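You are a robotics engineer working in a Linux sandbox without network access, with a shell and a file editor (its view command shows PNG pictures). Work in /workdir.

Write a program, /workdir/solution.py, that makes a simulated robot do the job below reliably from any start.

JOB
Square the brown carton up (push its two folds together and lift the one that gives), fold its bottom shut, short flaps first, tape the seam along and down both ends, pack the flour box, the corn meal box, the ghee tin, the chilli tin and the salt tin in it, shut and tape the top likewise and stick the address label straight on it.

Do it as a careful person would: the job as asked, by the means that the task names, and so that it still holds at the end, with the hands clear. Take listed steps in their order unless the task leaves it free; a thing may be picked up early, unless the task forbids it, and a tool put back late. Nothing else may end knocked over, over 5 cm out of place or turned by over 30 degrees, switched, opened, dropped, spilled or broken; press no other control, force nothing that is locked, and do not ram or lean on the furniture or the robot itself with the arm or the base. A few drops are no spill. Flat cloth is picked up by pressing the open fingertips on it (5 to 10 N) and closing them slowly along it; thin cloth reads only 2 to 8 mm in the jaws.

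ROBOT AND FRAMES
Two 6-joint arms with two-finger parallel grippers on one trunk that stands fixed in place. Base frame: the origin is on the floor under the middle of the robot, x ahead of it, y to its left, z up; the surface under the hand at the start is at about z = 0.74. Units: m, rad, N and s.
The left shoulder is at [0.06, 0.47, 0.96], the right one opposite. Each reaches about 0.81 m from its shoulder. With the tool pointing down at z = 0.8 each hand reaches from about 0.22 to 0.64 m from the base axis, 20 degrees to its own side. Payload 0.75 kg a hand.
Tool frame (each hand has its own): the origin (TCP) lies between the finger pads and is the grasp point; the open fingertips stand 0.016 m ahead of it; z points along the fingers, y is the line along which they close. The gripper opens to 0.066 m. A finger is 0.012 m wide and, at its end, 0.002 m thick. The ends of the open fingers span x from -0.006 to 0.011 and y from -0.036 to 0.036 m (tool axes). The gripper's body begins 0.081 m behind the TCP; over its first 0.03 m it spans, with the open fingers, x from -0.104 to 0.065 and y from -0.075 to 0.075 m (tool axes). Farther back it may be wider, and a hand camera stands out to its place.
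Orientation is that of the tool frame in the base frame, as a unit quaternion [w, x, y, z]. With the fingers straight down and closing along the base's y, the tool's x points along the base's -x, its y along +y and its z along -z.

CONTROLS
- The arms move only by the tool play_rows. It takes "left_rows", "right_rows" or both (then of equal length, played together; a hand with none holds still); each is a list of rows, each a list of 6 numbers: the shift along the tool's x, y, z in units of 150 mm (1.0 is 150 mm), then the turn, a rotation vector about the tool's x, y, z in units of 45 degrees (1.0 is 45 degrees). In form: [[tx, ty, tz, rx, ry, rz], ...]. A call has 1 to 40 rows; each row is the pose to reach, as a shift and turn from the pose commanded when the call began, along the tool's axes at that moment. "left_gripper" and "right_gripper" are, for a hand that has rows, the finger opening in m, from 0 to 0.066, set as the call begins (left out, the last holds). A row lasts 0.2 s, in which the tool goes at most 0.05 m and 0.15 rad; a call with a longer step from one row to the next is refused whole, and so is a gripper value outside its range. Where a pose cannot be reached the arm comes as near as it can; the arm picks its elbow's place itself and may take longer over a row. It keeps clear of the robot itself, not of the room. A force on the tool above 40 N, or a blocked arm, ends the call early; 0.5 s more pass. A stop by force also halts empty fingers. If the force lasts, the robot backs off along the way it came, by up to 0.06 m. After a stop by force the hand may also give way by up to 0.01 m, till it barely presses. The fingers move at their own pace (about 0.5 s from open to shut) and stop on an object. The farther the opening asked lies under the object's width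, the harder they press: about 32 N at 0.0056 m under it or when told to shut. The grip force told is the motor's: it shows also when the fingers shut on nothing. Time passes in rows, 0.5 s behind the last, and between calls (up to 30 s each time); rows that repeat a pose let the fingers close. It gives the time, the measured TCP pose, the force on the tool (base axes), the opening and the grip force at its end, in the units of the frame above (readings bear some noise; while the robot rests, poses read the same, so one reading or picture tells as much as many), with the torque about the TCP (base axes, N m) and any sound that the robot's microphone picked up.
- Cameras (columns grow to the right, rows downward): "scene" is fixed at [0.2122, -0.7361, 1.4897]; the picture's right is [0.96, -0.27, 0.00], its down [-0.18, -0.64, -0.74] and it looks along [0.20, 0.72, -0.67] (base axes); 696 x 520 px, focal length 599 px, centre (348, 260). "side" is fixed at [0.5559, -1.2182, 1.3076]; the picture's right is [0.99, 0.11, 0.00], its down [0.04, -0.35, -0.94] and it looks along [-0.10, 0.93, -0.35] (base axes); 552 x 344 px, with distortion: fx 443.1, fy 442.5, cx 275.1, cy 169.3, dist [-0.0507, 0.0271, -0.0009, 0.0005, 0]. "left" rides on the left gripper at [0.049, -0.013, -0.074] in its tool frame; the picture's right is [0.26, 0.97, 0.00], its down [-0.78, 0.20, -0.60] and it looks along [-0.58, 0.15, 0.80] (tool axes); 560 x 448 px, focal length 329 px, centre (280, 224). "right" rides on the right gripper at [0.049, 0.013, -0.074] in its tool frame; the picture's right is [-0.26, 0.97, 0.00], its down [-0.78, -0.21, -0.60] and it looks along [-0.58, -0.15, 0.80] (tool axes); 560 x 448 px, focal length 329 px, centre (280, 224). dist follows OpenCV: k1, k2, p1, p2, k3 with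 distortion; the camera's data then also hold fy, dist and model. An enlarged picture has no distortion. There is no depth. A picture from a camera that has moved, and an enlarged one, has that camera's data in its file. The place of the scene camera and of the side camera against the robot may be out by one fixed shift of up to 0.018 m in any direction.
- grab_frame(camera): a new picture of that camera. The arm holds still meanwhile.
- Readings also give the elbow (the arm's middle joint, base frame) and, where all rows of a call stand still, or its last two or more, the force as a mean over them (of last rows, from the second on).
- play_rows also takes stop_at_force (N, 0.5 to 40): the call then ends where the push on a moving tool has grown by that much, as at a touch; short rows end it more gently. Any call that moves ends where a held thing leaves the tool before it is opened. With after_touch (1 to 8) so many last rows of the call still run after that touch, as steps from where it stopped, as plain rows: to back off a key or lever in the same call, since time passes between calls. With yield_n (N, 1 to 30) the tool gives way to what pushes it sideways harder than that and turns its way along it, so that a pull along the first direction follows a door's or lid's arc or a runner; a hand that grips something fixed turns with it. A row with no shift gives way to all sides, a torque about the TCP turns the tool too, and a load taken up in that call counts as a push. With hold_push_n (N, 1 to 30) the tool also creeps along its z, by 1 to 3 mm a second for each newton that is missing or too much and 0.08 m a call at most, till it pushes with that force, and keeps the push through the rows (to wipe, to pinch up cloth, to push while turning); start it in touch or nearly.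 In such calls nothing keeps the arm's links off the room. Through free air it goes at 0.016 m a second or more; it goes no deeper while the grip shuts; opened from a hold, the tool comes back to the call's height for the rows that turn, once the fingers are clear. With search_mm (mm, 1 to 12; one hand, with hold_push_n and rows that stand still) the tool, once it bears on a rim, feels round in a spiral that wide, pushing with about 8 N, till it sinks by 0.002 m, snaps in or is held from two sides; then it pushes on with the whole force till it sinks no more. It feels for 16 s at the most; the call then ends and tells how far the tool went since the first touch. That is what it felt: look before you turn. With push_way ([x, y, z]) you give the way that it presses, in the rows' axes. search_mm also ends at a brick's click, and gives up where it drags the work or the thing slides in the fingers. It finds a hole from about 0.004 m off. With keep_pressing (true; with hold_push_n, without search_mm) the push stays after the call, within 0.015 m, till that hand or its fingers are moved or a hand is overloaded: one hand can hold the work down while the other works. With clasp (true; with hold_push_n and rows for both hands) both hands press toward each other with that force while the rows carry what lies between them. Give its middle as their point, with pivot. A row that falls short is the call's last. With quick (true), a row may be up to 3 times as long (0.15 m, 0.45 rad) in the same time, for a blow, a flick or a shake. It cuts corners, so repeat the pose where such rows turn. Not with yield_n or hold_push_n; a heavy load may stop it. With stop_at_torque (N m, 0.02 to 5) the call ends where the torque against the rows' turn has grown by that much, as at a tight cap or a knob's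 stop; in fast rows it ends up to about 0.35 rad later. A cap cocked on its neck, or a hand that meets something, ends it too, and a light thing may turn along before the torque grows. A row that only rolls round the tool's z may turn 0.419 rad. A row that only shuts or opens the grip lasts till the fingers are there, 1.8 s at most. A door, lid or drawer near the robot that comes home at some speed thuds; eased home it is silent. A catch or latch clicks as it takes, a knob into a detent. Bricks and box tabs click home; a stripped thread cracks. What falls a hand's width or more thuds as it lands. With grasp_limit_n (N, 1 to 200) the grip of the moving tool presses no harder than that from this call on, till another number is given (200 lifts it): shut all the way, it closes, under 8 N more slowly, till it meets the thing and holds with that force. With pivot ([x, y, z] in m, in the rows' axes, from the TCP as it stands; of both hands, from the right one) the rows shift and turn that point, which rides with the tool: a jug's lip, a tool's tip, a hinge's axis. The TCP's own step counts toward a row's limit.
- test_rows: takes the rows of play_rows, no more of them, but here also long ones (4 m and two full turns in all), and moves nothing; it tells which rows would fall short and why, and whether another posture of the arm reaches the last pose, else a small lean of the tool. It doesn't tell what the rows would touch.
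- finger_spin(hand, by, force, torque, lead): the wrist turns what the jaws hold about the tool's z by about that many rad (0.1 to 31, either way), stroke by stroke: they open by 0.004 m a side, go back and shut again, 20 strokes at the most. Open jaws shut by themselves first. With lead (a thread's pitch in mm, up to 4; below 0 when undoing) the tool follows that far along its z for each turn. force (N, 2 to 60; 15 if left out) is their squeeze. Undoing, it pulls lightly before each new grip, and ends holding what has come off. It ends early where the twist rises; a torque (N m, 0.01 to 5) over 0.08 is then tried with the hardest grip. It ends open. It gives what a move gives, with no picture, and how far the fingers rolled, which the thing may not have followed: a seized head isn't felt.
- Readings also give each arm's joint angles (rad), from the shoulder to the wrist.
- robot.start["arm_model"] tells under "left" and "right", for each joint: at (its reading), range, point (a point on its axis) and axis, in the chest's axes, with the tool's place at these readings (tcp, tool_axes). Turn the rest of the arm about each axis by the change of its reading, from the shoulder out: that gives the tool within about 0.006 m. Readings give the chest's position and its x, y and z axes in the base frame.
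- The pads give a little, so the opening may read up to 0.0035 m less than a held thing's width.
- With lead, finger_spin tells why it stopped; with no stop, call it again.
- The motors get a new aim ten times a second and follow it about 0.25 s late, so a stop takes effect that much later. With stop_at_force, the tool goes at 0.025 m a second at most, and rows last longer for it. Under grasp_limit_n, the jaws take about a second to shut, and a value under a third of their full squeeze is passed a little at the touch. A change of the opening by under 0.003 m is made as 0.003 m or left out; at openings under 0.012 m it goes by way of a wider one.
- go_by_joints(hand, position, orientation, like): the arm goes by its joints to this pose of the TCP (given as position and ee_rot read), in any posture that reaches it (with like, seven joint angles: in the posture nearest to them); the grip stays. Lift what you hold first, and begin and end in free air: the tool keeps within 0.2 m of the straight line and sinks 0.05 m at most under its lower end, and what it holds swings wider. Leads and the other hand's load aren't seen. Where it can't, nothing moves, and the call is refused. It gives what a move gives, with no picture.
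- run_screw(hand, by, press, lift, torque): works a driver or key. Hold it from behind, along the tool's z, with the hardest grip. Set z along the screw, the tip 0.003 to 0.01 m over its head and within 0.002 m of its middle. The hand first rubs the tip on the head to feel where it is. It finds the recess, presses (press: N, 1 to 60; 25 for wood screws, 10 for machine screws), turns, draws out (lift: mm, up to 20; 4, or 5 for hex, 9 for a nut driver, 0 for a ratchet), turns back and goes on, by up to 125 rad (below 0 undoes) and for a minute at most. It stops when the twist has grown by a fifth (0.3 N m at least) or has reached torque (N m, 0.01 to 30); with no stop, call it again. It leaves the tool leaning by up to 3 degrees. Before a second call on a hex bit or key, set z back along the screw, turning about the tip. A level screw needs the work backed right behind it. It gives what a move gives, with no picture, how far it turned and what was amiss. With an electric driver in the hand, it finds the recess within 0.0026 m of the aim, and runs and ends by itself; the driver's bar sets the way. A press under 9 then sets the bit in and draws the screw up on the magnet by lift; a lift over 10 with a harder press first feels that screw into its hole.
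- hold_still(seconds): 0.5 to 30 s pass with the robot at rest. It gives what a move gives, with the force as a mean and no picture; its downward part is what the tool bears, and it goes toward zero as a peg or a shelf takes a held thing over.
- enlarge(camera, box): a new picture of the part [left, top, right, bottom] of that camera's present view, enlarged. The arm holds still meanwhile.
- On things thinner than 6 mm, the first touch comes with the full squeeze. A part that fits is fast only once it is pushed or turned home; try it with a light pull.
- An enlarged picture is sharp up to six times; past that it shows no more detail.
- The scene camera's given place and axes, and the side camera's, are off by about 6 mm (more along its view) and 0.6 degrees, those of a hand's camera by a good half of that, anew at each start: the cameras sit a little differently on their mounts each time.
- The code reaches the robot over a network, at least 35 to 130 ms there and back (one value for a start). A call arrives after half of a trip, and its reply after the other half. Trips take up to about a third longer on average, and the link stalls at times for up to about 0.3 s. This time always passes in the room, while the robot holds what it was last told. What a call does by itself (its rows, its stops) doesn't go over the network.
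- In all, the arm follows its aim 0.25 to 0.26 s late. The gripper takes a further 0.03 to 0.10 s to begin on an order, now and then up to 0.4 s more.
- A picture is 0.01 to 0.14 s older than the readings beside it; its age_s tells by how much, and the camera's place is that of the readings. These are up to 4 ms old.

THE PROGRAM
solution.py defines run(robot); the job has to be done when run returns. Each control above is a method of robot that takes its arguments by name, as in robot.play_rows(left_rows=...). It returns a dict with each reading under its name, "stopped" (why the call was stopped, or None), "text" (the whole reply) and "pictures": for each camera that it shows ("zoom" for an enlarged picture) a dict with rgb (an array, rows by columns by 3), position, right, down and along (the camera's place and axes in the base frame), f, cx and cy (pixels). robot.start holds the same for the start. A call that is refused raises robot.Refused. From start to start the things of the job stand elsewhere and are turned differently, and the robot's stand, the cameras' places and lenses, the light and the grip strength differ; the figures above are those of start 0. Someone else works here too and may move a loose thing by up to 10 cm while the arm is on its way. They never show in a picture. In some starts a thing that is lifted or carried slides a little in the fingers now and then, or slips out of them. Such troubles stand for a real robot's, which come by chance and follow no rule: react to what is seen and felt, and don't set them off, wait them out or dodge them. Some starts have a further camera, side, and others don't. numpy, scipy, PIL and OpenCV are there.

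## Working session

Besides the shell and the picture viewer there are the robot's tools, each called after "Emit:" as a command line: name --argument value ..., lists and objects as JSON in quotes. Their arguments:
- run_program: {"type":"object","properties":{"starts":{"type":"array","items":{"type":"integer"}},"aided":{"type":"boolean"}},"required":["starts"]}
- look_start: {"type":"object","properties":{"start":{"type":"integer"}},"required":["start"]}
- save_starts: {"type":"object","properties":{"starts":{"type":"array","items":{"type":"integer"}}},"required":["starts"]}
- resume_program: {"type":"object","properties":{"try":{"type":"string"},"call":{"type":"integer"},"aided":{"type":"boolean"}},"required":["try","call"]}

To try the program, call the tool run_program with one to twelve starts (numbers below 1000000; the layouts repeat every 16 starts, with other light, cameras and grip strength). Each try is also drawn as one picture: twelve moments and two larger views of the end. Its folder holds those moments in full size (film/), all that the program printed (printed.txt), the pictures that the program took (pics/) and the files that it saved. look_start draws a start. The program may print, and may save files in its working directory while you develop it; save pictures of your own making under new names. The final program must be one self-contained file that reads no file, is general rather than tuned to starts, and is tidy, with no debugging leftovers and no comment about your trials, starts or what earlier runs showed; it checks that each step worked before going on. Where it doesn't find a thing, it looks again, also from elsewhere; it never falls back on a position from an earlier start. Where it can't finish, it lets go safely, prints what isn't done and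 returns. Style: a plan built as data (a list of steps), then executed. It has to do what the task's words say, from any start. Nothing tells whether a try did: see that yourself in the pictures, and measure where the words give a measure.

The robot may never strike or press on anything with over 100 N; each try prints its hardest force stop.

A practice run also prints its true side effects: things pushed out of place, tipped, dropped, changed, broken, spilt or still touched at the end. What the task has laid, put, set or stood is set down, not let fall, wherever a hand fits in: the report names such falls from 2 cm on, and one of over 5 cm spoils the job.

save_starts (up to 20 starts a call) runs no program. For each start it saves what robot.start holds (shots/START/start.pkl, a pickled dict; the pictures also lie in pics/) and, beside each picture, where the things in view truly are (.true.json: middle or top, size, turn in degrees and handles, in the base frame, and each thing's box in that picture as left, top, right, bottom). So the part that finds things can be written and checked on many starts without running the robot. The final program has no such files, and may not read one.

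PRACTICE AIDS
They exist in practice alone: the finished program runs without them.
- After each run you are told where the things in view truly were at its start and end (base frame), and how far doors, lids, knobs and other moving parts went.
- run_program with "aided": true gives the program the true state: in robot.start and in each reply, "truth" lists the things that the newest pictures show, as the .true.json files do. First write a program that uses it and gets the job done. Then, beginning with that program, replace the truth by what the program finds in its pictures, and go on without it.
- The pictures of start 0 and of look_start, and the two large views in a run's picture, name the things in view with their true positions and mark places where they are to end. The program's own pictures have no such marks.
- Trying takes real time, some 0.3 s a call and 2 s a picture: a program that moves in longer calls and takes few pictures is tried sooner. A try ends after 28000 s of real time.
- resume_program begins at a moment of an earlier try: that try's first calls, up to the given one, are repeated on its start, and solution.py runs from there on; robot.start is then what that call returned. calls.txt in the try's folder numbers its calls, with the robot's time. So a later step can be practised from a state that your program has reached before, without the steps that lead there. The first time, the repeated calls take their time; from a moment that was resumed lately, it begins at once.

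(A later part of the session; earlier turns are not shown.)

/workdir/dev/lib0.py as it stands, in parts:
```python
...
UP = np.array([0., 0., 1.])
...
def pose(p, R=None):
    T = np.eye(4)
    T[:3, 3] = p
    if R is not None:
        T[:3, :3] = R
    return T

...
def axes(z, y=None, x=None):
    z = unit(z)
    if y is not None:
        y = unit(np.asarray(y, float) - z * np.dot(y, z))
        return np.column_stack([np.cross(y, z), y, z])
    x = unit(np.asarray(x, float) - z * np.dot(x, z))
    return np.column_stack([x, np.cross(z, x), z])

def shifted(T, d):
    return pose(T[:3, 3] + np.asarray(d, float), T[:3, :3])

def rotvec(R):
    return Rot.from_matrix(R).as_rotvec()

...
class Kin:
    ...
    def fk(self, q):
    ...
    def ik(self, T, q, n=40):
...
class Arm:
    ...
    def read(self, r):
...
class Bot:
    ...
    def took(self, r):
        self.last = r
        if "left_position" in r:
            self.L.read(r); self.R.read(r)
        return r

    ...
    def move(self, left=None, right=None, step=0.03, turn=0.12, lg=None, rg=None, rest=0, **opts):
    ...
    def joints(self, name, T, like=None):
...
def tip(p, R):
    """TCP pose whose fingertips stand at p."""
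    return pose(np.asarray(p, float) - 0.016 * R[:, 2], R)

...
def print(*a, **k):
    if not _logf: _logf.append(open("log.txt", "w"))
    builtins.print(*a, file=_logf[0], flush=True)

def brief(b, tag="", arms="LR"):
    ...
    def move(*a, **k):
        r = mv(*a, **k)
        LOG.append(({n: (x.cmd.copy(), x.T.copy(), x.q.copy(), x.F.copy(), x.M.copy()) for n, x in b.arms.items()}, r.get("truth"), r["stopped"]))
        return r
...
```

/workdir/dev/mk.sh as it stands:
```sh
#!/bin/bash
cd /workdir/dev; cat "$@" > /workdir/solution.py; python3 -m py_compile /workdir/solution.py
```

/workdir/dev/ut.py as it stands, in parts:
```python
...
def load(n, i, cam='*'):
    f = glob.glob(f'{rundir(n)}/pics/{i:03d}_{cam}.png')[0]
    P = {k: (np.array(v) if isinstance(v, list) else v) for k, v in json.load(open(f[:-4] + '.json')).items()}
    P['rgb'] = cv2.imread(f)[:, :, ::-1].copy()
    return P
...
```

View /tmp/m.png

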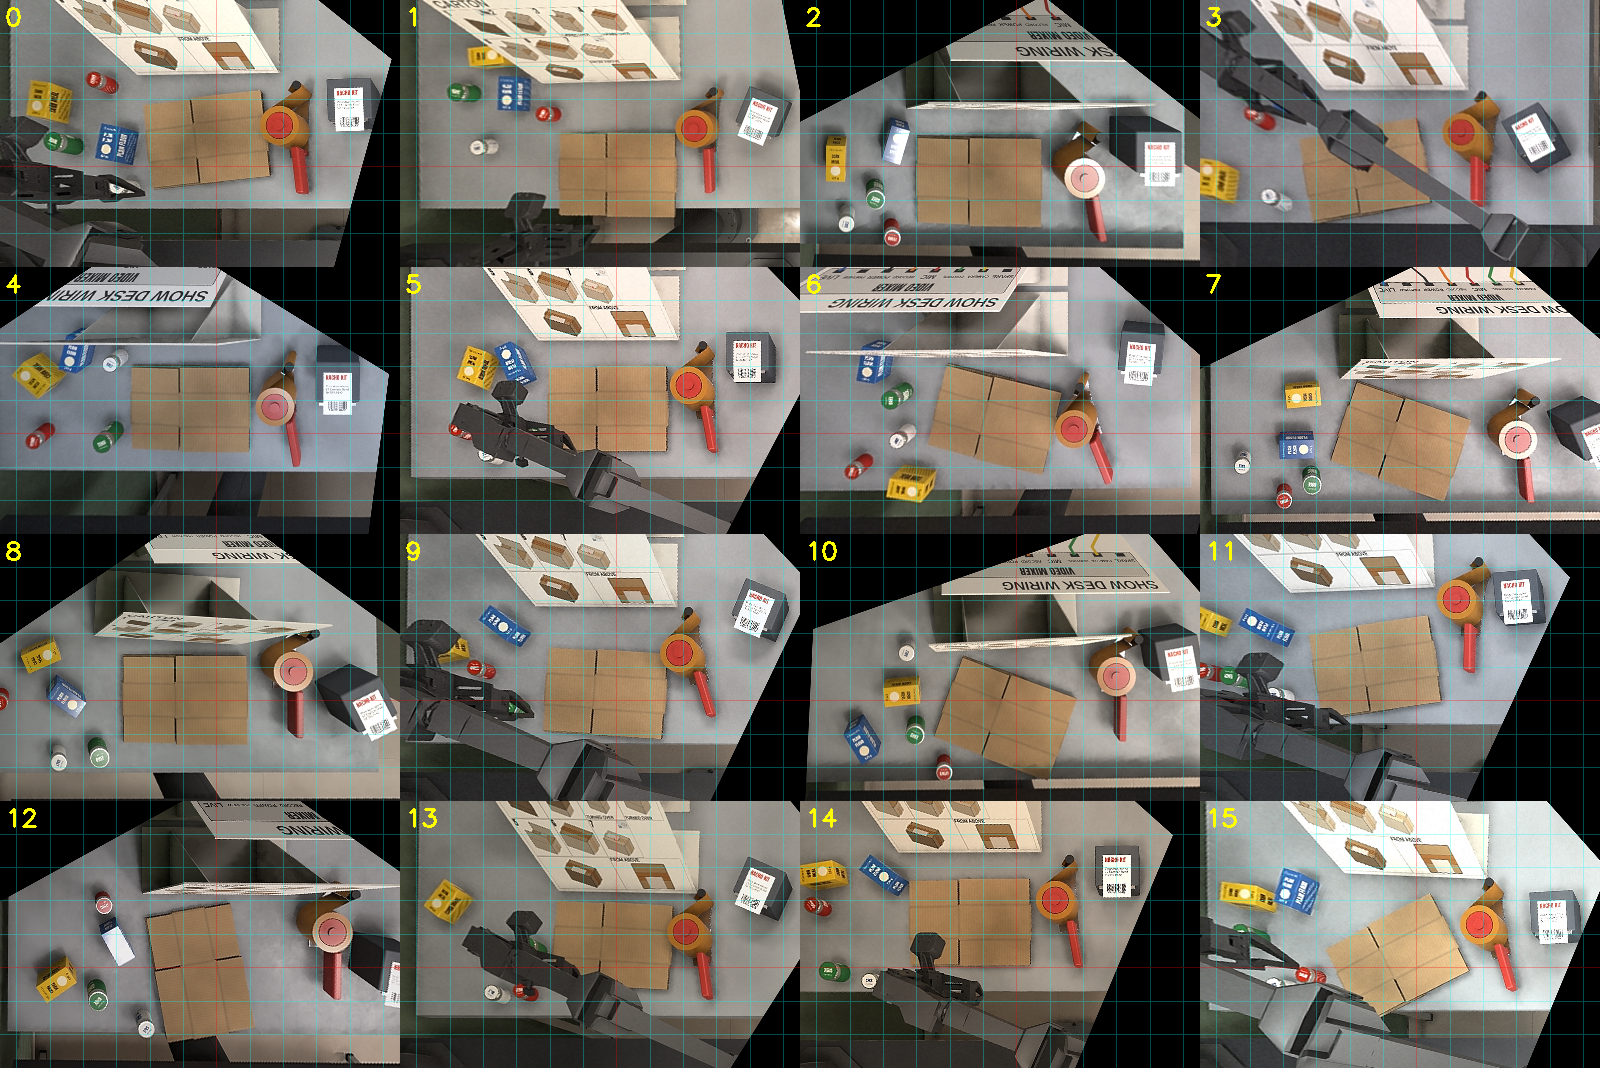

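```bash
cd /workdir/dev && cat > fit1.py <<'EOF'
import pickle, glob, sys
src=open('lib0.py').read().split('import builtins')[0]; exec(src)
s=pickle.load(open('../shots/8/start.pkl','rb'))
K={n:Kin(s['arm_model'][n],np.array(s['chest position'])) for n in('left','right')}
for n in K:
    D=[];Tq=[];E=[]
    for f in sorted(glob.glob('../runs/00[6-9]*/calls.pkl')):
        for rec,tr,st in pickle.load(open(f,'rb')):
            cmd,T,q,F,M=rec[n]
            Tf,pts,axs=K[n].fk(q)
            J=np.vstack([np.cross(axs,Tf[:3,3]-pts).T,axs.T])
            e=np.r_[cmd[:3,3]-T[:3,3],rotvec(cmd[:3,:3]@T[:3,:3].T)]
            if np.linalg.norm(e[:3])>0.045 or q[1]>1.15: continue
            D.append(np.linalg.solve(J,e)); Tq.append(-J.T@np.r_[F,M]); E.append(np.r_[Tf[:3,3]-T[:3,3],rotvec(Tf[:3,:3]@T[:3,:3].T)])
    D=np.array(D);Tq=np.array(Tq)
    print(n,len(D),'fk err',np.mean(E,0),np.std(E,0))
    for j in range(6):
        A=np.c_[D[:,j],np.ones(len(D))]
        c=np.linalg.lstsq(A,Tq[:,j],rcond=None)[0]
        print(j,c,'res',np.std(A@c-Tq[:,j]).round(3),'tau pct',np.percentile(Tq[:,j],[5,25,50,75,95]).round(2),'dq',np.percentile(D[:,j],[5,25,50,75,95]).round(4))
print(s['arm_model']['left']['range'])
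EOF
python3 fit1.py
```

```text
left 68 fk err [ 0.0001  0.0001 -0.     -0.0002 -0.0002 -0.0002] [0.0003 0.0003 0.0003 0.001  0.0011 0.0011]
0 [67.91   -0.0934] res 0.302 tau pct [-0.38  0.01  0.22  0.63  5.89] dq [-0.0007  0.0005  0.0047  0.0062  0.0863]
1 [291.9705  -0.0484] res 0.829 tau pct [-0.03  1.03  3.96  8.9   9.41] dq [-0.0003  0.0068  0.0109  0.0304  0.0319]
2 [279.501   -1.5117] res 1.232 tau pct [-5.59 -0.25  1.39  2.02  2.52] dq [-0.0119 -0.0002  0.0071  0.0134  0.0153]
3 [73.8417 -0.5022] res 0.405 tau pct [-0.49 -0.36 -0.22  0.19  2.13] dq [0.     0.0022 0.0058 0.0091 0.0312]
4 [115.9467  -0.3756] res 0.693 tau pct [-3.14 -2.06 -1.69 -0.21  0.23] dq [-0.0185 -0.0153 -0.013  -0.0002  0.0008]
5 [1.8313 0.054 ] res 0.079 tau pct [-0.14  0.01  0.06  0.11  0.13] dq [-0.0249 -0.0119 -0.0068  0.0001  0.0082]
right 55 fk err [ 0.0001 -0.     -0.0001 -0.0002 -0.0002 -0.0003] [0.0003 0.0002 0.0004 0.001  0.0012 0.0014]
0 [48.1044  0.1891] res 1.593 tau pct [-1.4  -0.28  0.18  1.83  3.9 ] dq [-0.0042  0.0004  0.0029  0.0141  0.053 ]
1 [8.9418 0.4737] res 3.58 tau pct [-5.72 -1.18  0.05  2.36  6.96] dq [-0.0217  0.0026  0.0098  0.0164  0.0233]
2 [ 7.9316 -0.1499] res 4.164 tau pct [-6.09 -3.69 -0.08  2.5   6.94] dq [-0.0239 -0.017  -0.0108  0.0033  0.0201]
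3 [65.6336  0.8229] res 0.567 tau pct [-1.81 -0.64 -0.02  0.48  1.68] dq [-0.0361 -0.0195 -0.0137 -0.0076  0.0082]
4 [24.4195 -0.7632] res 1.875 tau pct [-4.24 -1.68 -0.31  0.2   2.24] dq [-0.0119 -0.0082 -0.002   0.0038  0.0084]
5 [0.6992 0.0347] res 0.094 tau pct [-0.12 -0.03  0.05  0.1   0.2 ] dq [-0.0049  0.004   0.0095  0.0185  0.0387]
[[-3.05433, 3.05433], [-1.81514, 1.22173], [0.0, 0.0], [0.03491, 3.10669], [-3.05433, 3.05433], [-1.8326, 2.19911], [-3.05433, 3.05433]]
```

```bash
cd /workdir/dev && cat > e5.py <<'EOF'
def main(b):
    rng = np.random.default_rng(0)
    for i in range(36):
        tg = {}
        for n, sgn in (("left", 1), ("right", -1)):
            a = b.arms[n]
            while True:
                R = axes([rng.uniform(-.3, .9), -sgn * rng.uniform(0, 1.2), -1], y=[sgn * rng.uniform(0, 1), 1, 0])
                T = pose([rng.uniform(0.3, 0.5), sgn * rng.uniform(0.14, 0.4), rng.uniform(0.95, 1.1)], R)
                if i % 3: T = shifted(a.cmd, rng.normal(0, 0.008, 3))
                q, e = a.kin.ik(T, a.q)
                if e < 1e-3 and q[1] < 1.0 and 0.4 < q[4] < 2.0 and q[2] > 0.4: break
            tg[n] = T
        b.move(**tg, rest=3, step=0.04, turn=0.14)
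    for i in range(3):
        b.joints("left", pose([0.35 + 0.05 * i, 0.3, 1.0], axes([0, 0, -1], y=[0, 1, 0]))); brief(b, "gj", "L")
        b.move(left=b.L.cmd, rest=3); brief(b, "rest", "L")
        b.took(b.robot.hold_still(seconds=5)); brief(b, "hold", "L")
    R = axes([0, 0, -1], y=[0, 1, 0])
    b.move(left=tip([0.4, 0.2, 0.79], R), lg=0); brief(b, "above", "L")
    b.move(left=tip([0.4, 0.2, 0.72], R), stop_at_force=8, step=0.004); brief(b, "touch", "L"); print(b.last["text"][:300])
    b.move(left=b.L.cmd, rest=3); brief(b, "rest", "L")
    b.move(left=shifted(b.L.cmd, 0.05 * UP), rest=3); brief(b, "up", "L")
    b.move(left=shifted(b.L.cmd, -0.04 * UP), rest=3); brief(b, "down", "L")
    b.move(left=b.L.cmd, rest=15, hold_push_n=8); brief(b, "push", "L"); print(b.last["text"][:300])
    b.move(left=b.L.cmd, rest=3); brief(b, "rest", "L")
    b.move(left=shifted(b.L.cmd, 0.05 * UP), rest=3); brief(b, "up", "L")
EOF
./mk.sh lib0.py e5.py
```

```text
(no output)
```

Emit:
run_program --starts '[8]'

```text
start 8: the program ran to its end; ended at 105 s after 53 calls; force stops 0; side effects: none; picture: runs/010_start8/film.png
truly, at the start (base frame, m): brown carton middle [0.438, 0.176, 0.742], turned -90.0 degrees; flour box middle [0.456, 0.448, 0.761], turned -35.0 degrees; brown carton inside top [0.394, 0.176, 0.818], turned -90.0 degrees; corn meal box middle [0.575, 0.519, 0.761], turned 24.0 degrees; ghee tin middle [0.298, 0.356, 0.761], turned -72.0 degrees; chilli tin middle [0.446, 0.635, 0.758], turned -171.0 degrees; salt tin middle [0.28, 0.47, 0.758], turned 159.0 degrees; address label middle [0.438, -0.37, 0.815], turned -64.0 degrees; brown carton back bottom flap middle [0.35, 0.026, 0.751], turned to 0.0 degrees (shut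 90.0, open 0.0); brown carton right bottom flap middle [0.354, -0.004, 0.744], turned to -0.0 degrees (shut 90.0, open 0.0); brown carton front bottom flap middle [0.349, 0.176, 0.742], turned to 0.0 degrees (shut 90.0, open 0.0); brown carton back wall middle [0.439, 0.026, 0.751], turned to 178.0 degrees (shut 90.0, open 0.0); brown carton left bottom flap middle [0.353, 0.206, 0.748], turned to 0.0 degrees (shut 90.0, open 0.0); brown carton right wall middle [0.439, -0.004, 0.744], turned to 2.0 degrees (shut 90.0, open 0.0); brown carton left wall middle [0.438, 0.206, 0.748], turned to 2.0 degrees (shut 90.0, open 0.0); brown carton back top flap middle [0.527, 0.026, 0.751], turned to 0.0 degrees (shut 90.0, open 0.0)
truly, at the end (base frame, m): brown carton middle [0.439, 0.176, 0.742], turned -90.0 degrees; flour box middle [0.456, 0.448, 0.761], turned -35.0 degrees; brown carton inside top [0.394, 0.176, 0.818], turned -90.0 degrees; corn meal box middle [0.575, 0.519, 0.761], turned 24.0 degrees; ghee tin middle [0.298, 0.356, 0.761], turned -72.0 degrees; chilli tin middle [0.446, 0.635, 0.758], turned -171.0 degrees; salt tin middle [0.28, 0.47, 0.758], turned 159.0 degrees; address label middle [0.438, -0.37, 0.815], turned -64.0 degrees; brown carton left wall middle [0.439, 0.206, 0.748], turned to 2.0 degrees (shut 90.0, open 0.0); brown carton left bottom flap middle [0.354, 0.206, 0.748], turned to 0.0 degrees (shut 90.0, open 0.0); brown carton front bottom flap middle [0.35, 0.176, 0.742], turned to 0.0 degrees (shut 90.0, open 0.0); brown carton left top flap middle [0.524, 0.206, 0.748], turned to 0.0 degrees (shut 90.0, open 0.0); brown carton front top flap middle [0.528, 0.176, 0.742], turned to -0.0 degrees (shut 90.0, open 0.0); brown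 carton back wall middle [0.439, 0.026, 0.751], turned to 178.0 degrees (shut 90.0, open 0.0); brown carton back bottom flap middle [0.35, 0.026, 0.751], turned to 0.0 degrees (shut 90.0, open 0.0); label feeder middle [0.461, -0.359, 0.777], turned -64.0 degrees
truly, parts that move: brown carton back bottom flap turns from 90 (shut) to 0 (open) degrees: 0 at the start, 0 to 0 on the way, 0 at the end; brown carton right bottom flap turns from 90 (shut) to 0 (open) degrees: -0 at the start, -0 to -0 on the way, -0 at the end; brown carton front bottom flap turns from 90 (shut) to 0 (open) degrees: 0 at the start, 0 to 0 on the way, 0 at the end; brown carton back wall turns from 90 (shut) to 0 (open) degrees: 178 at the start, 178 to 178 on the way, 178 at the end; brown carton left bottom flap turns from 90 (shut) to 0 (open) degrees: 0 at the start, 0 to 0 on the way, 0 at the end; brown carton right wall turns from 90 (shut) to 0 (open) degrees: 2 at the start, 2 to 2 on the way, 2 at the end; brown carton left wall turns from 90 (shut) to 0 (open) degrees: 2 at the start, 2 to 2 on the way, 2 at the end; brown carton back top flap turns from 90 (shut) to 0 (open) degrees: 0 at the start, 0 to 0 on the way, 0 at the end
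```

```bash
cd /workdir/dev; ./lg 200 | grep -v '^left_\|^clock\|^right_'; sed -i 's/00\[6-9\]\*/010*/; s/for rec,tr,st in pickle.load(open(f,.rb.)):/for rec,tr,st in pickle.load(open(f,"rb"))[:36]:/' fit1.py; python3 fit1.py
```

```text
gj L p=[350 298 993] e=[0 -2 -7] F=[10 -6 3] g=66.0 
rest L p=[349 299 992] e=[-1 -1 -8] F=[10 -6 3] g=66.0 
hold L p=[349 299 992] e=[-1 -1 -8] F=[7 -4 1] g=66.0 
gj L p=[396 301 994] e=[-4 1 -6] F=[-9 5 -4] g=66.0 
rest L p=[396 300 994] e=[-3 1 -6] F=[-10 4 -4] g=66.0 
hold L p=[397 300 994] e=[-3 0 -6] F=[-6 2 -2] g=66.0 
gj L p=[446 301 994] e=[-4 1 -6] F=[-12 4 -4] g=66.0 
rest L p=[447 301 993] e=[-3 1 -7] F=[-11 4 -3] g=66.0 
hold L p=[447 300 993] e=[-3 0 -7] F=[-9 3 -1] g=66.0 
above L p=[399 202 803] e=[-1 2 -3] F=[2 -2 4] g=0.0 
touch L p=[400 200 767] e=[0 0 0] F=[1 -2 2] g=0.0 stopped in row 12 (left hand): the force on the tool changed by as much as was asked; the commanded pose now lies on the row's line, as far along as 
  NOTE stopped in row 12 (left hand) the force on the tool changed by as much as was asked; the commanded pose now lies on the row's line, as far along as the tool got
rest L p=[400 200 767] e=[0 0 0] F=[2 -1 2] g=0.0 
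up L p=[395 205 809] e=[-5 5 -8] F=[-1 1 -7] g=0.0 
down L p=[401 200 783] e=[1 -1 6] F=[3 -2 4] g=0.0 
push L p=[402 199 767] e=[ 2 -2 -10] F=[0 0 15] g=0.0 
rest L p=[402 199 767] e=[ 2 -2 -10] F=[-1 0 14] g=0.0 
up L p=[395 205 800] e=[-4 4 -27] F=[3 -2 -7] g=0.0 
left 36 fk err [-0.      0.     -0.0001 -0.      0.0001 -0.0003] [0.0002 0.0003 0.0003 0.001  0.0012 0.0013]
0 [104.2779  -0.2058] res 0.873 tau pct [-1.48 -0.81 -0.    0.28  1.27] dq [-0.0025 -0.0011  0.0005  0.0023  0.0042]
1 [42.6452 -0.3397] res 1.08 tau pct [-2.48 -1.31 -0.36  0.1   1.39] dq [-0.0248 -0.0077 -0.0018  0.0019  0.008 ]
2 [194.3458  -0.326 ] res 1.826 tau pct [-4.32 -3.03 -2.15  1.3   3.05] dq [-0.0173 -0.0108 -0.0055  0.0016  0.0116]
3 [-33.029   0.29 ] res 0.391 tau pct [-0.44 -0.12  0.2   0.62  0.76] dq [-0.0041 -0.0005  0.0028  0.0045  0.0084]
4 [-65.341   -0.6388] res 1.439 tau pct [-2.48 -1.64 -0.84  0.72  1.87] dq [-0.0071 -0.005  -0.0015  0.0017  0.0049]
5 [-1.8497 -0.0003] res 0.045 tau pct [-0.07 -0.03  0.    0.03  0.07] dq [-0.0063 -0.0038 -0.0003  0.0025  0.0083]
right 36 fk err [ 0.0001 -0.     -0.0001 -0.0001 -0.0002  0.0002] [0.0002 0.0002 0.0004 0.0008 0.0012 0.0012]
0 [-8.7336  0.0994] res 0.869 tau pct [-1.4  -0.49  0.06  0.72  1.28] dq [0.0037 0.0082 0.0112 0.0155 0.0218]
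1 [ 1.23  -0.396] res 0.97 tau pct [-1.58 -1.12 -0.36  0.04  1.54] dq [-0.0119  0.0006  0.0083  0.0132  0.0198]
2 [267.8934   3.662 ] res 1.36 tau pct [-4.33 -3.76 -0.64  2.57  3.16] dq [-0.0294 -0.0229 -0.0194 -0.0072  0.0007]
3 [1.6787 0.0392] res 0.464 tau pct [-0.57 -0.48 -0.    0.35  0.74] dq [-0.0584 -0.0314 -0.0248 -0.0168 -0.0112]
4 [-71.7101  -0.473 ] res 1.631 tau pct [-2.82 -1.84 -0.08  1.53  2.17] dq [-0.0187 -0.012  -0.0025  0.0045  0.0119]
5 [-2.3366  0.0476] res 0.045 tau pct [-0.09 -0.04  0.01  0.04  0.08] dq [0.0029 0.0132 0.0204 0.0261 0.0507]
[[-3.05433, 3.05433], [-1.81514, 1.22173], [0.0, 0.0], [0.03491, 3.10669], [-3.05433, 3.05433], [-1.8326, 2.19911], [-3.05433, 3.05433]]
```

```bash
cd /workdir/dev; grep -A1 "touch" ../runs/010*/log.txt | head -2 | cut -c1-400; cat > fit2.py <<'EOF'
import pickle, glob, sys
src=open('lib0.py').read().split('import builtins')[0]; exec(src)
s=pickle.load(open('../shots/8/start.pkl','rb'))
K={n:Kin(s['arm_model'][n],np.array(s['chest position'])) for n in('left','right')}
L=pickle.load(open(glob.glob('../runs/010*/calls.pkl')[0],'rb'))[:36]
for n in K:
    qp=np.array(s[n+'_joint angles'])[[0,1,3,4,5,6]]
    for rec,tr,st in L[:16]:
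            cmd,T,q,F,M=rec[n]
            Tf,pts,axs=K[n].fk(q)
            J=np.vstack([np.cross(axs,Tf[:3,3]-pts).T,axs.T])
            e=np.r_[cmd[:3,3]-T[:3,3],rotvec(cmd[:3,:3]@T[:3,:3].T)]
            f=lambda v,k:' '.join(f'{x*k:5.0f}' for x in v)
            print(n[0],'mv',f(q-qp,1000),'| dq',f(np.linalg.solve(J,e),1000),'| tau',f(-J.T@np.r_[F,M],100)); qp=q
EOF
python3 fit2.py
```

```text
touch L p=[400 200 767] e=[0 0 0] F=[1 -2 2] g=0.0 stopped in row 12 (left hand): the force on the tool changed by as much as was asked; the commanded pose now lies on the row's line, as far along as the tool got
  NOTE stopped in row 12 (left hand) the force on the tool changed by as much as was asked; the commanded pose now lies on the row's line, as far along as the tool got
l mv    28  -202   115   128  -422   -94 | dq     4    -2     1     2    -1     1 | tau    44    46   224    15    94     0
l mv   -49     0     2    28     0   -54 | dq    -1    -1     1     4     4    -4 | tau    11    31   263    -5   158     4
l mv    12   -16     0    -7    23    17 | dq     3    -2   -10     2     5    -3 | tau     6   -94   -85     2    28    -1
l mv  -443   644    12   617   211 -1447 | dq    -1     2   -10    -1     4     1 | tau  -120     0  -254    72  -125     2
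l mv   -28    33   -61   -10    36     0 | dq     0     1   -10    -8     5     4 | tau  -108   -22  -282    65  -127    -4
l mv    19     9    16    10   -38    -8 | dq     5    -2     7    -3    -2     1 | tau     6   127   121   -44   -47     7
l mv   252   246  -417   137   -70   124 | dq     2     1    -8     8    -2    -0 | tau  -161   -25  -312   103  -234     4
l mv     0     0   -11     0     5    10 | dq    -2    -8    -5     3     4    -0 | tau  -144   -39  -253    68  -138     2
l mv    19    -7    18     1   -13     9 | dq     3   -27     9     6    -3     3 | tau   232  -103   311   -45   270     7
l mv    49  -168   -53   -61   -91   925 | dq     5   -24    -6    -4    -7     9 | tau    20  -277  -198    75   -12    -2
l mv    -2   -59    68     2   -18   -12 | dq     3   -27    13     4    -5    -1 | tau   166   -82   303   -49   234     2
l mv    38    14   -22     0   -24    24 | dq     3    -3    -6    -3    -5     5 | tau  -103   -27  -312    69  -223    -4
l mv   583   140  -361 -1005   164   243 | dq    -2     4   -12     4     1    -2 | tau    69  -185  -452   -18  -262    -1
l mv   -19    66  -109     3    38   -25 | dq    -2     4   -16     4     5    -4 | tau    94  -169  -460     7  -293    -7
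l mv    18     0    32    -3   -31    21 | dq     1    -5     5     2    -3     3 | tau   -61   174   270   -11   123    -1
l mv  -554  -194   693  1164  -546  -700 | dq    -2    -9     1     7    -2    -2 | tau   114   -25   236   -37   127     5
r mv -1193  -801  1569   956  -899 -2405 | dq     5     2   -20   -24    -1    17 | tau  -138   -27  -306    83  -143     5
r mv    -9     0     8     2     5   -11 | dq     2   -21    -3   -25    -0    18 | tau   133   -54   310   -53   234     8
r mv    24   -38     0   -23     9    63 | dq    11   -18   -16   -29    -3    25 | tau    85  -220   -40    27   117    -6
r mv   561   192  -466  -815   216  1264 | dq     4    16   -28   -16    18    10 | tau   -46  -127  -453    -2  -254    -3
r mv    20    51   -43    -5    -2    24 | dq     4    16   -25   -15     9     7 | tau   -25  -103  -434     9  -284     2
r mv   -19    33   -30     2     0   -17 | dq     3    16   -27   -14     9     4 | tau   -17  -110  -418    24  -273    -0
r mv  -270  -646   569   717  -305  -695 | dq     5    -4     1   -14    -6     1 | tau   100   -10   336   -52   213     8
r mv    -7    14    11    33   -17   -49 | dq     9    10     3   -19   -15     8 | tau    -6   153   168   -35     1     5
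r mv    49   -35    40   -24   -34    53 | dq    14    -6     1   -29   -13    22 | tau   131   -14   296   -54   156    -8
r mv    69   606  -845  -356   903  1008 | dq    12    12   -24   -11     6    15 | tau  -137  -118  -423    69  -265    -2
r mv     2    55  -117     5    50    34 | dq    12    20   -33   -10     9    14 | tau  -133  -148  -432    71  -281    -0
r mv    26    13   -26     2     4    28 | dq    12    15   -27   -11     7    14 | tau  -177  -116  -424    48  -301    -1
r mv    -5  -885  1117    24  -803 -1081 | dq    10     3    -7   -21    -6    13 | tau    40    -0   279   -33   152     5
r mv   -71   -21    35    42    19   -89 | dq    14     1    -8   -26    -2    21 | tau    71    21   293   -30   162     2
r mv   -11  -100    31   -14    56    30 | dq    25    -1    -9   -36     2    36 | tau    54    -5   279   -57   204    -2
r mv  -407   321   248   756  -302  -948 | dq    14     1    -6   -30   -22    27 | tau   -10   147   213   -50   -17     9
```

```bash
cd /workdir; ls; ls dev runs; cat dev/lib0.py
```

```text
__pycache__
dev
pics
runs
shots
solution.py
start0
dev:
e1.py
e2.py
e3.py
e4.py
e5.py
fit1.py
fit2.py
lg
lib0.py
mk.sh
mont.py
ut.py

runs:
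002_start0
003_start0
004_start4
005_start8
006_start8
007_start8
008_start8
009_start8
010_start8
import math, json, pickle
import numpy as np
import cv2
from scipy.spatial.transform import Rotation as Rot
np.set_printoptions(precision=4, suppress=True, linewidth=200)
TABLE = 0.74
UP = np.array([0., 0., 1.])
rad = math.radians
deg = math.degrees

def unit(v):
    v = np.asarray(v, float)
    return v / np.linalg.norm(v)

def rotm(axis, angle):
    return Rot.from_rotvec(unit(axis) * angle).as_matrix()

def pose(p, R=None):
    T = np.eye(4)
    T[:3, 3] = p
    if R is not None:
        T[:3, :3] = R
    return T

def inv(T):
    return pose(-T[:3, :3].T @ T[:3, 3], T[:3, :3].T)

def at(T, p):
    return np.asarray(p, float) @ T[:3, :3].T + T[:3, 3]

def axes(z, y=None, x=None):
    z = unit(z)
    if y is not None:
        y = unit(np.asarray(y, float) - z * np.dot(y, z))
        return np.column_stack([np.cross(y, z), y, z])
    x = unit(np.asarray(x, float) - z * np.dot(x, z))
    return np.column_stack([x, np.cross(z, x), z])

def shifted(T, d):
    return pose(T[:3, 3] + np.asarray(d, float), T[:3, :3])

def rotvec(R):
    return Rot.from_matrix(R).as_rotvec()

def blend(A, B, s):
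    return pose(A[:3, 3] + s * (B[:3, 3] - A[:3, 3]),
                A[:3, :3] @ Rot.from_rotvec(s * rotvec(A[:3, :3].T @ B[:3, :3])).as_matrix())

def apart(A, B):
    return np.linalg.norm(A[:3, 3] - B[:3, 3]), np.linalg.norm(rotvec(A[:3, :3].T @ B[:3, :3]))

def from_quat(p, q):
    return pose(p, Rot.from_quat([q[1], q[2], q[3], q[0]]).as_matrix())

def quat(T):
    x, y, z, w = Rot.from_matrix(T[:3, :3]).as_quat()
    return [float(w), float(x), float(y), float(z)]

def rod(a, t):
    K = np.array([[0, -a[2], a[1]], [a[2], 0, -a[0]], [-a[1], a[0], 0]])
    return np.eye(3) + math.sin(t) * K + (1 - math.cos(t)) * K @ K

class Kin:
    def __init__(self, model, chest):
        use = [0, 1, 3, 4, 5, 6]
        self.q0 = np.array(model["at"])[use]
        self.lim = np.array(model["range"])[use]
        self.pt = np.array(model["point"])[use] + chest
        self.ax = np.array([unit(model["axis"][i]) for i in use])
        R = np.array(model["tool_axes"]).T
        self.T0 = pose(np.array(model["tcp"]) + chest, axes(R[:, 2], y=R[:, 1]))

    def fk(self, q):
        R, t = np.eye(3), np.zeros(3)
        pts, axs = [], []
        for i in range(6):
            pts.append(R @ self.pt[i] + t)
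            axs.append(R @ self.ax[i])
            Ri = rod(self.ax[i], q[i] - self.q0[i])
            t = t + R @ (self.pt[i] - Ri @ self.pt[i])
            R = R @ Ri
        return pose(t, R) @ self.T0, np.array(pts), np.array(axs)

    def ik(self, T, q, n=40):
        q = np.array(q, float)
        for _ in range(n):
            F, pts, axs = self.fk(q)
            e = np.r_[T[:3, 3] - F[:3, 3], 0.2 * rotvec(T[:3, :3] @ F[:3, :3].T)]
            if np.linalg.norm(e) < 1e-4:
                break
            J = np.vstack([np.cross(axs, F[:3, 3] - pts).T, 0.2 * axs.T])
            d = J.T @ np.linalg.solve(J @ J.T + 1e-4 * np.eye(6), e)
            q = np.clip(q + d * min(1, 0.4 / np.abs(d).max()), self.lim[:, 0], self.lim[:, 1])
        return q, np.linalg.norm(e)

CAM = {"left": pose([0.049, -0.013, -0.074], axes([-0.58, 0.15, 0.80], x=[0.26, 0.97, 0])),
       "right": pose([0.049, 0.013, -0.074], axes([-0.58, -0.15, 0.80], x=[-0.26, 0.97, 0]))}

class Arm:
    def __init__(self, name, start):
        self.name = name
        self.kin = Kin(start["arm_model"][name], np.array(start["chest position"])) if "arm_model" in start else None
        self.read(start)
        self.cmd = self.T.copy()

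    def read(self, r):
        n = self.name
        self.T = from_quat(r[n + "_position"], r[n + "_ee_rot"])
        self.q = np.array(r[n + "_joint angles"])[[0, 1, 3, 4, 5, 6]]
        self.F = np.array(r[n + "_contact_force"])
        self.M = np.array(r[n + "_torque"])
        self.gap = r[n + "_finger_gap"]
        self.gf = r[n + "_gripper_force"]

    @property
    def p(self):
        return self.T[:3, 3]

class Bot:
    def __init__(self, robot):
        self.robot = robot
        self.L, self.R = Arm("left", robot.start), Arm("right", robot.start)
        self.arms = {"left": self.L, "right": self.R}
        self.last = robot.start
        self.verbose = True

    def took(self, r):
        self.last = r
        if "left_position" in r:
            self.L.read(r); self.R.read(r)
        return r

    def show(self, tag=""):
        for a in (self.L, self.R):
            e = a.T[:3, 3] - a.cmd[:3, 3]
            print(f"{tag} t={self.last.get('clock')} {a.name[0]} p={a.p} err={np.round(e*1000,1)} rot={np.round(np.degrees(rotvec(a.T[:3,:3]@a.cmd[:3,:3].T)),1)} F={a.F} gap={a.gap} gf={a.gf} q={np.round(a.q,2)}")
        if self.last.get("stopped"): print("  STOP", self.last["stopped"])
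        for k in self.last:
            if k not in ("stopped","text","clock","truth","pictures","chest position","chest axes","arm_model") and not k.startswith(("left_","right_")) and "joints allow" not in k:
                print("  NOTE", k, self.last[k])

    def move(self, left=None, right=None, step=0.03, turn=0.12, lg=None, rg=None, rest=0, **opts):
        ways = {}
        for n, w in (("left", left), ("right", right)):
            if w is not None:
                ways[n] = [w] if isinstance(w, np.ndarray) else list(w)
        for n, g in (("left", lg), ("right", rg)):
            if g is not None and n not in ways:
                ways[n] = [self.arms[n].cmd]
        m = max(len(w) for w in ways.values())
        for n in ways:
            ways[n] = [self.arms[n].cmd] + ways[n] + [ways[n][-1]] * (m - len(ways[n]))
        rows = {n: [] for n in ways}
        for i in range(m):
            k = max(max(1, math.ceil(apart(w[i], w[i + 1])[0] / step), math.ceil(apart(w[i], w[i + 1])[1] / turn)) for w in ways.values())
            for n, w in ways.items():
                rows[n] += [blend(w[i], w[i + 1], (j + 1) / k) for j in range(k)]
        for n in rows:
            rows[n] += [rows[n][-1]] * rest
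        total = len(next(iter(rows.values())))
        for i in range(0, total, 40):
            kw = dict(opts)
            for n in rows:
                Ci = inv(self.arms[n].cmd)
                rel = [Ci @ T for T in rows[n][i:i + 40]]
                kw[n + "_rows"] = [[float(v) for v in np.r_[D[:3, 3] / 0.15, rotvec(D[:3, :3]) / (math.pi / 4)]] for D in rel]
            if i == 0:
                if lg is not None: kw["left_gripper"] = float(lg)
                if rg is not None: kw["right_gripper"] = float(rg)
            r = self.took(self.robot.play_rows(**kw))
            for n in rows:
                a = self.arms[n]
                a.cmd = a.T.copy() if r["stopped"] else rows[n][i:i + 40][-1]
            if r["stopped"]:
                break
        if self.verbose: self.show("mv")
        return r

    def joints(self, name, T, like=None):
        kw = {}
        if like is not None:
            kw["like"] = [float(v) for v in (like[0], like[1], 0, *like[2:])]
        r = self.took(self.robot.go_by_joints(hand=name, position=[float(v) for v in T[:3, 3]], orientation=quat(T), **kw))
        self.arms[name].cmd = T.copy()
        if self.verbose: self.show("gj")
        return r

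    def pic(self, cam, box=None):
        r = self.robot.grab_frame(camera=cam) if box is None else self.robot.enlarge(camera=cam, box=[int(v) for v in box])
        if "truth" in r: self.truth = {t["name"]: t for t in r["truth"]}
        return r["pictures"][cam if box is None else "zoom"]

def look_pose(name, eye, target, down):
    z = unit(np.array(target, float) - eye)
    return pose(eye, axes(z, y=down)) @ inv(CAM[name])

def proj(P, p):
    d = np.asarray(p) - P["position"]
    return np.stack([P["cx"] + P["f"] * (d @ P["right"]) / (d @ P["along"]), P["cy"] + P["f"] * (d @ P["down"]) / (d @ P["along"])], -1)

FIXED = {}
def zoom(b, cam, p, r):
    if cam not in FIXED:
        FIXED[cam] = b.robot.start["pictures"].get(cam) or b.pic(cam)
    P = FIXED[cam]
    u = proj(P, p); k = P["f"] * r / ((np.asarray(p) - P["position"]) @ P["along"])
    H, W = P["rgb"].shape[:2]
    return b.pic(cam, [max(0,u[0] - k * W / H), max(0,u[1] - k), min(W,u[0] + k * W / H), min(H,u[1] + k)])

def carton_state(b, gun=False):
    T = {t["name"]: t for t in b.last.get("truth", [])}
    out = []
    for n, t in T.items():
        if n == "brown carton": out.append(f"C {t['centre']} yaw {t['yaw']} tilt {t['tilt']}")
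        elif "carton" in n and "now" in t: out.append("".join(w[0] for w in n.split()[2:]).replace("b", "B", 1 if "back" in n else 0) + f"={t['now']:.0f}")
        elif "gun" in n and gun: out.append(f"G {t['centre']} yaw {t['yaw']} tilt {t['tilt']} h {t['handles'][0]}")
    print("   ", " ".join(sorted(out)))
    return T

def tip(p, R):
    """TCP pose whose fingertips stand at p."""
    return pose(np.asarray(p, float) - 0.016 * R[:, 2], R)

import builtins, traceback
LOG = []
_logf = []
def print(*a, **k):
    if not _logf: _logf.append(open("log.txt", "w"))
    builtins.print(*a, file=_logf[0], flush=True)

def brief(b, tag="", arms="LR"):
    s = tag
    for a in [getattr(b, c) for c in arms]:
        e = a.T[:3, 3] - a.cmd[:3, 3]
        s += f" {a.name[0].upper()} p={np.round(a.p*1000).astype(int)} e={np.round(e*1000).astype(int)} F={np.round(a.F).astype(int)} g={a.gap*1000:.1f}"
    print(s.replace("[ ", "[").replace("  ", " ").replace("  ", " "), b.last.get("stopped") or "")
    for k in b.last:
        if k not in ("stopped","text","clock","truth","pictures","chest position","chest axes","arm_model") and not k.startswith(("left_","right_")) and "joints allow" not in k and "times" not in k:
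            print("  NOTE", k, b.last[k])

def run(robot):
    b = Bot(robot); b.verbose = False
    orig = b.show
    mv = b.move
    def move(*a, **k):
        r = mv(*a, **k)
        LOG.append(({n: (x.cmd.copy(), x.T.copy(), x.q.copy(), x.F.copy(), x.M.copy()) for n, x in b.arms.items()}, r.get("truth"), r["stopped"]))
        return r
    b.move = move
    try:
        main(b)
    except Exception:
        print(traceback.format_exc()); builtins.print("EXC", traceback.format_exc()[-300:])
    pickle.dump(LOG, open("calls.pkl", "wb"))

def flat(p, yaw):
    return pose(p, rotm(UP, yaw))
ROLLER = np.array([0.141, -0.050, 0.0])
def gun_at(p, phi, lead=np.array([-1., 0, 0])):
    """gun pose with the roller's middle at p, handle leaning by phi toward lead"""
    x = -math.cos(phi) * UP - math.sin(phi) * lead
    y = -math.cos(phi) * lead + math.sin(phi) * UP
    R = np.column_stack([x, y, np.cross(x, y)])
    return pose(np.asarray(p) - R @ ROLLER, R)
def gun_in_hand(b, H):
    T = {t["name"]: t for t in b.last.get("truth", [])}.get("red tape gun")
    if T is None: print("   gun unseen"); return
    G = b.R.T @ inv(H)
    d = G[:3, :3].T @ (np.array(T["centre"]) - G[:3, 3]); e = G[:3, :3].T @ (np.array(T["handles"][0]) - at(G, [-0.0937, -0.0167, 0]))
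    print("   gun off: centre", np.round(d * 1000), "handle", np.round(e * 1000), "tilt", T["tilt"], "expected", round(deg(math.acos(G[2, 2]))), "foot", T["foot_top_z"][0], "gap", b.R.gap, "gf", b.R.gf, "M", b.R.M)
```

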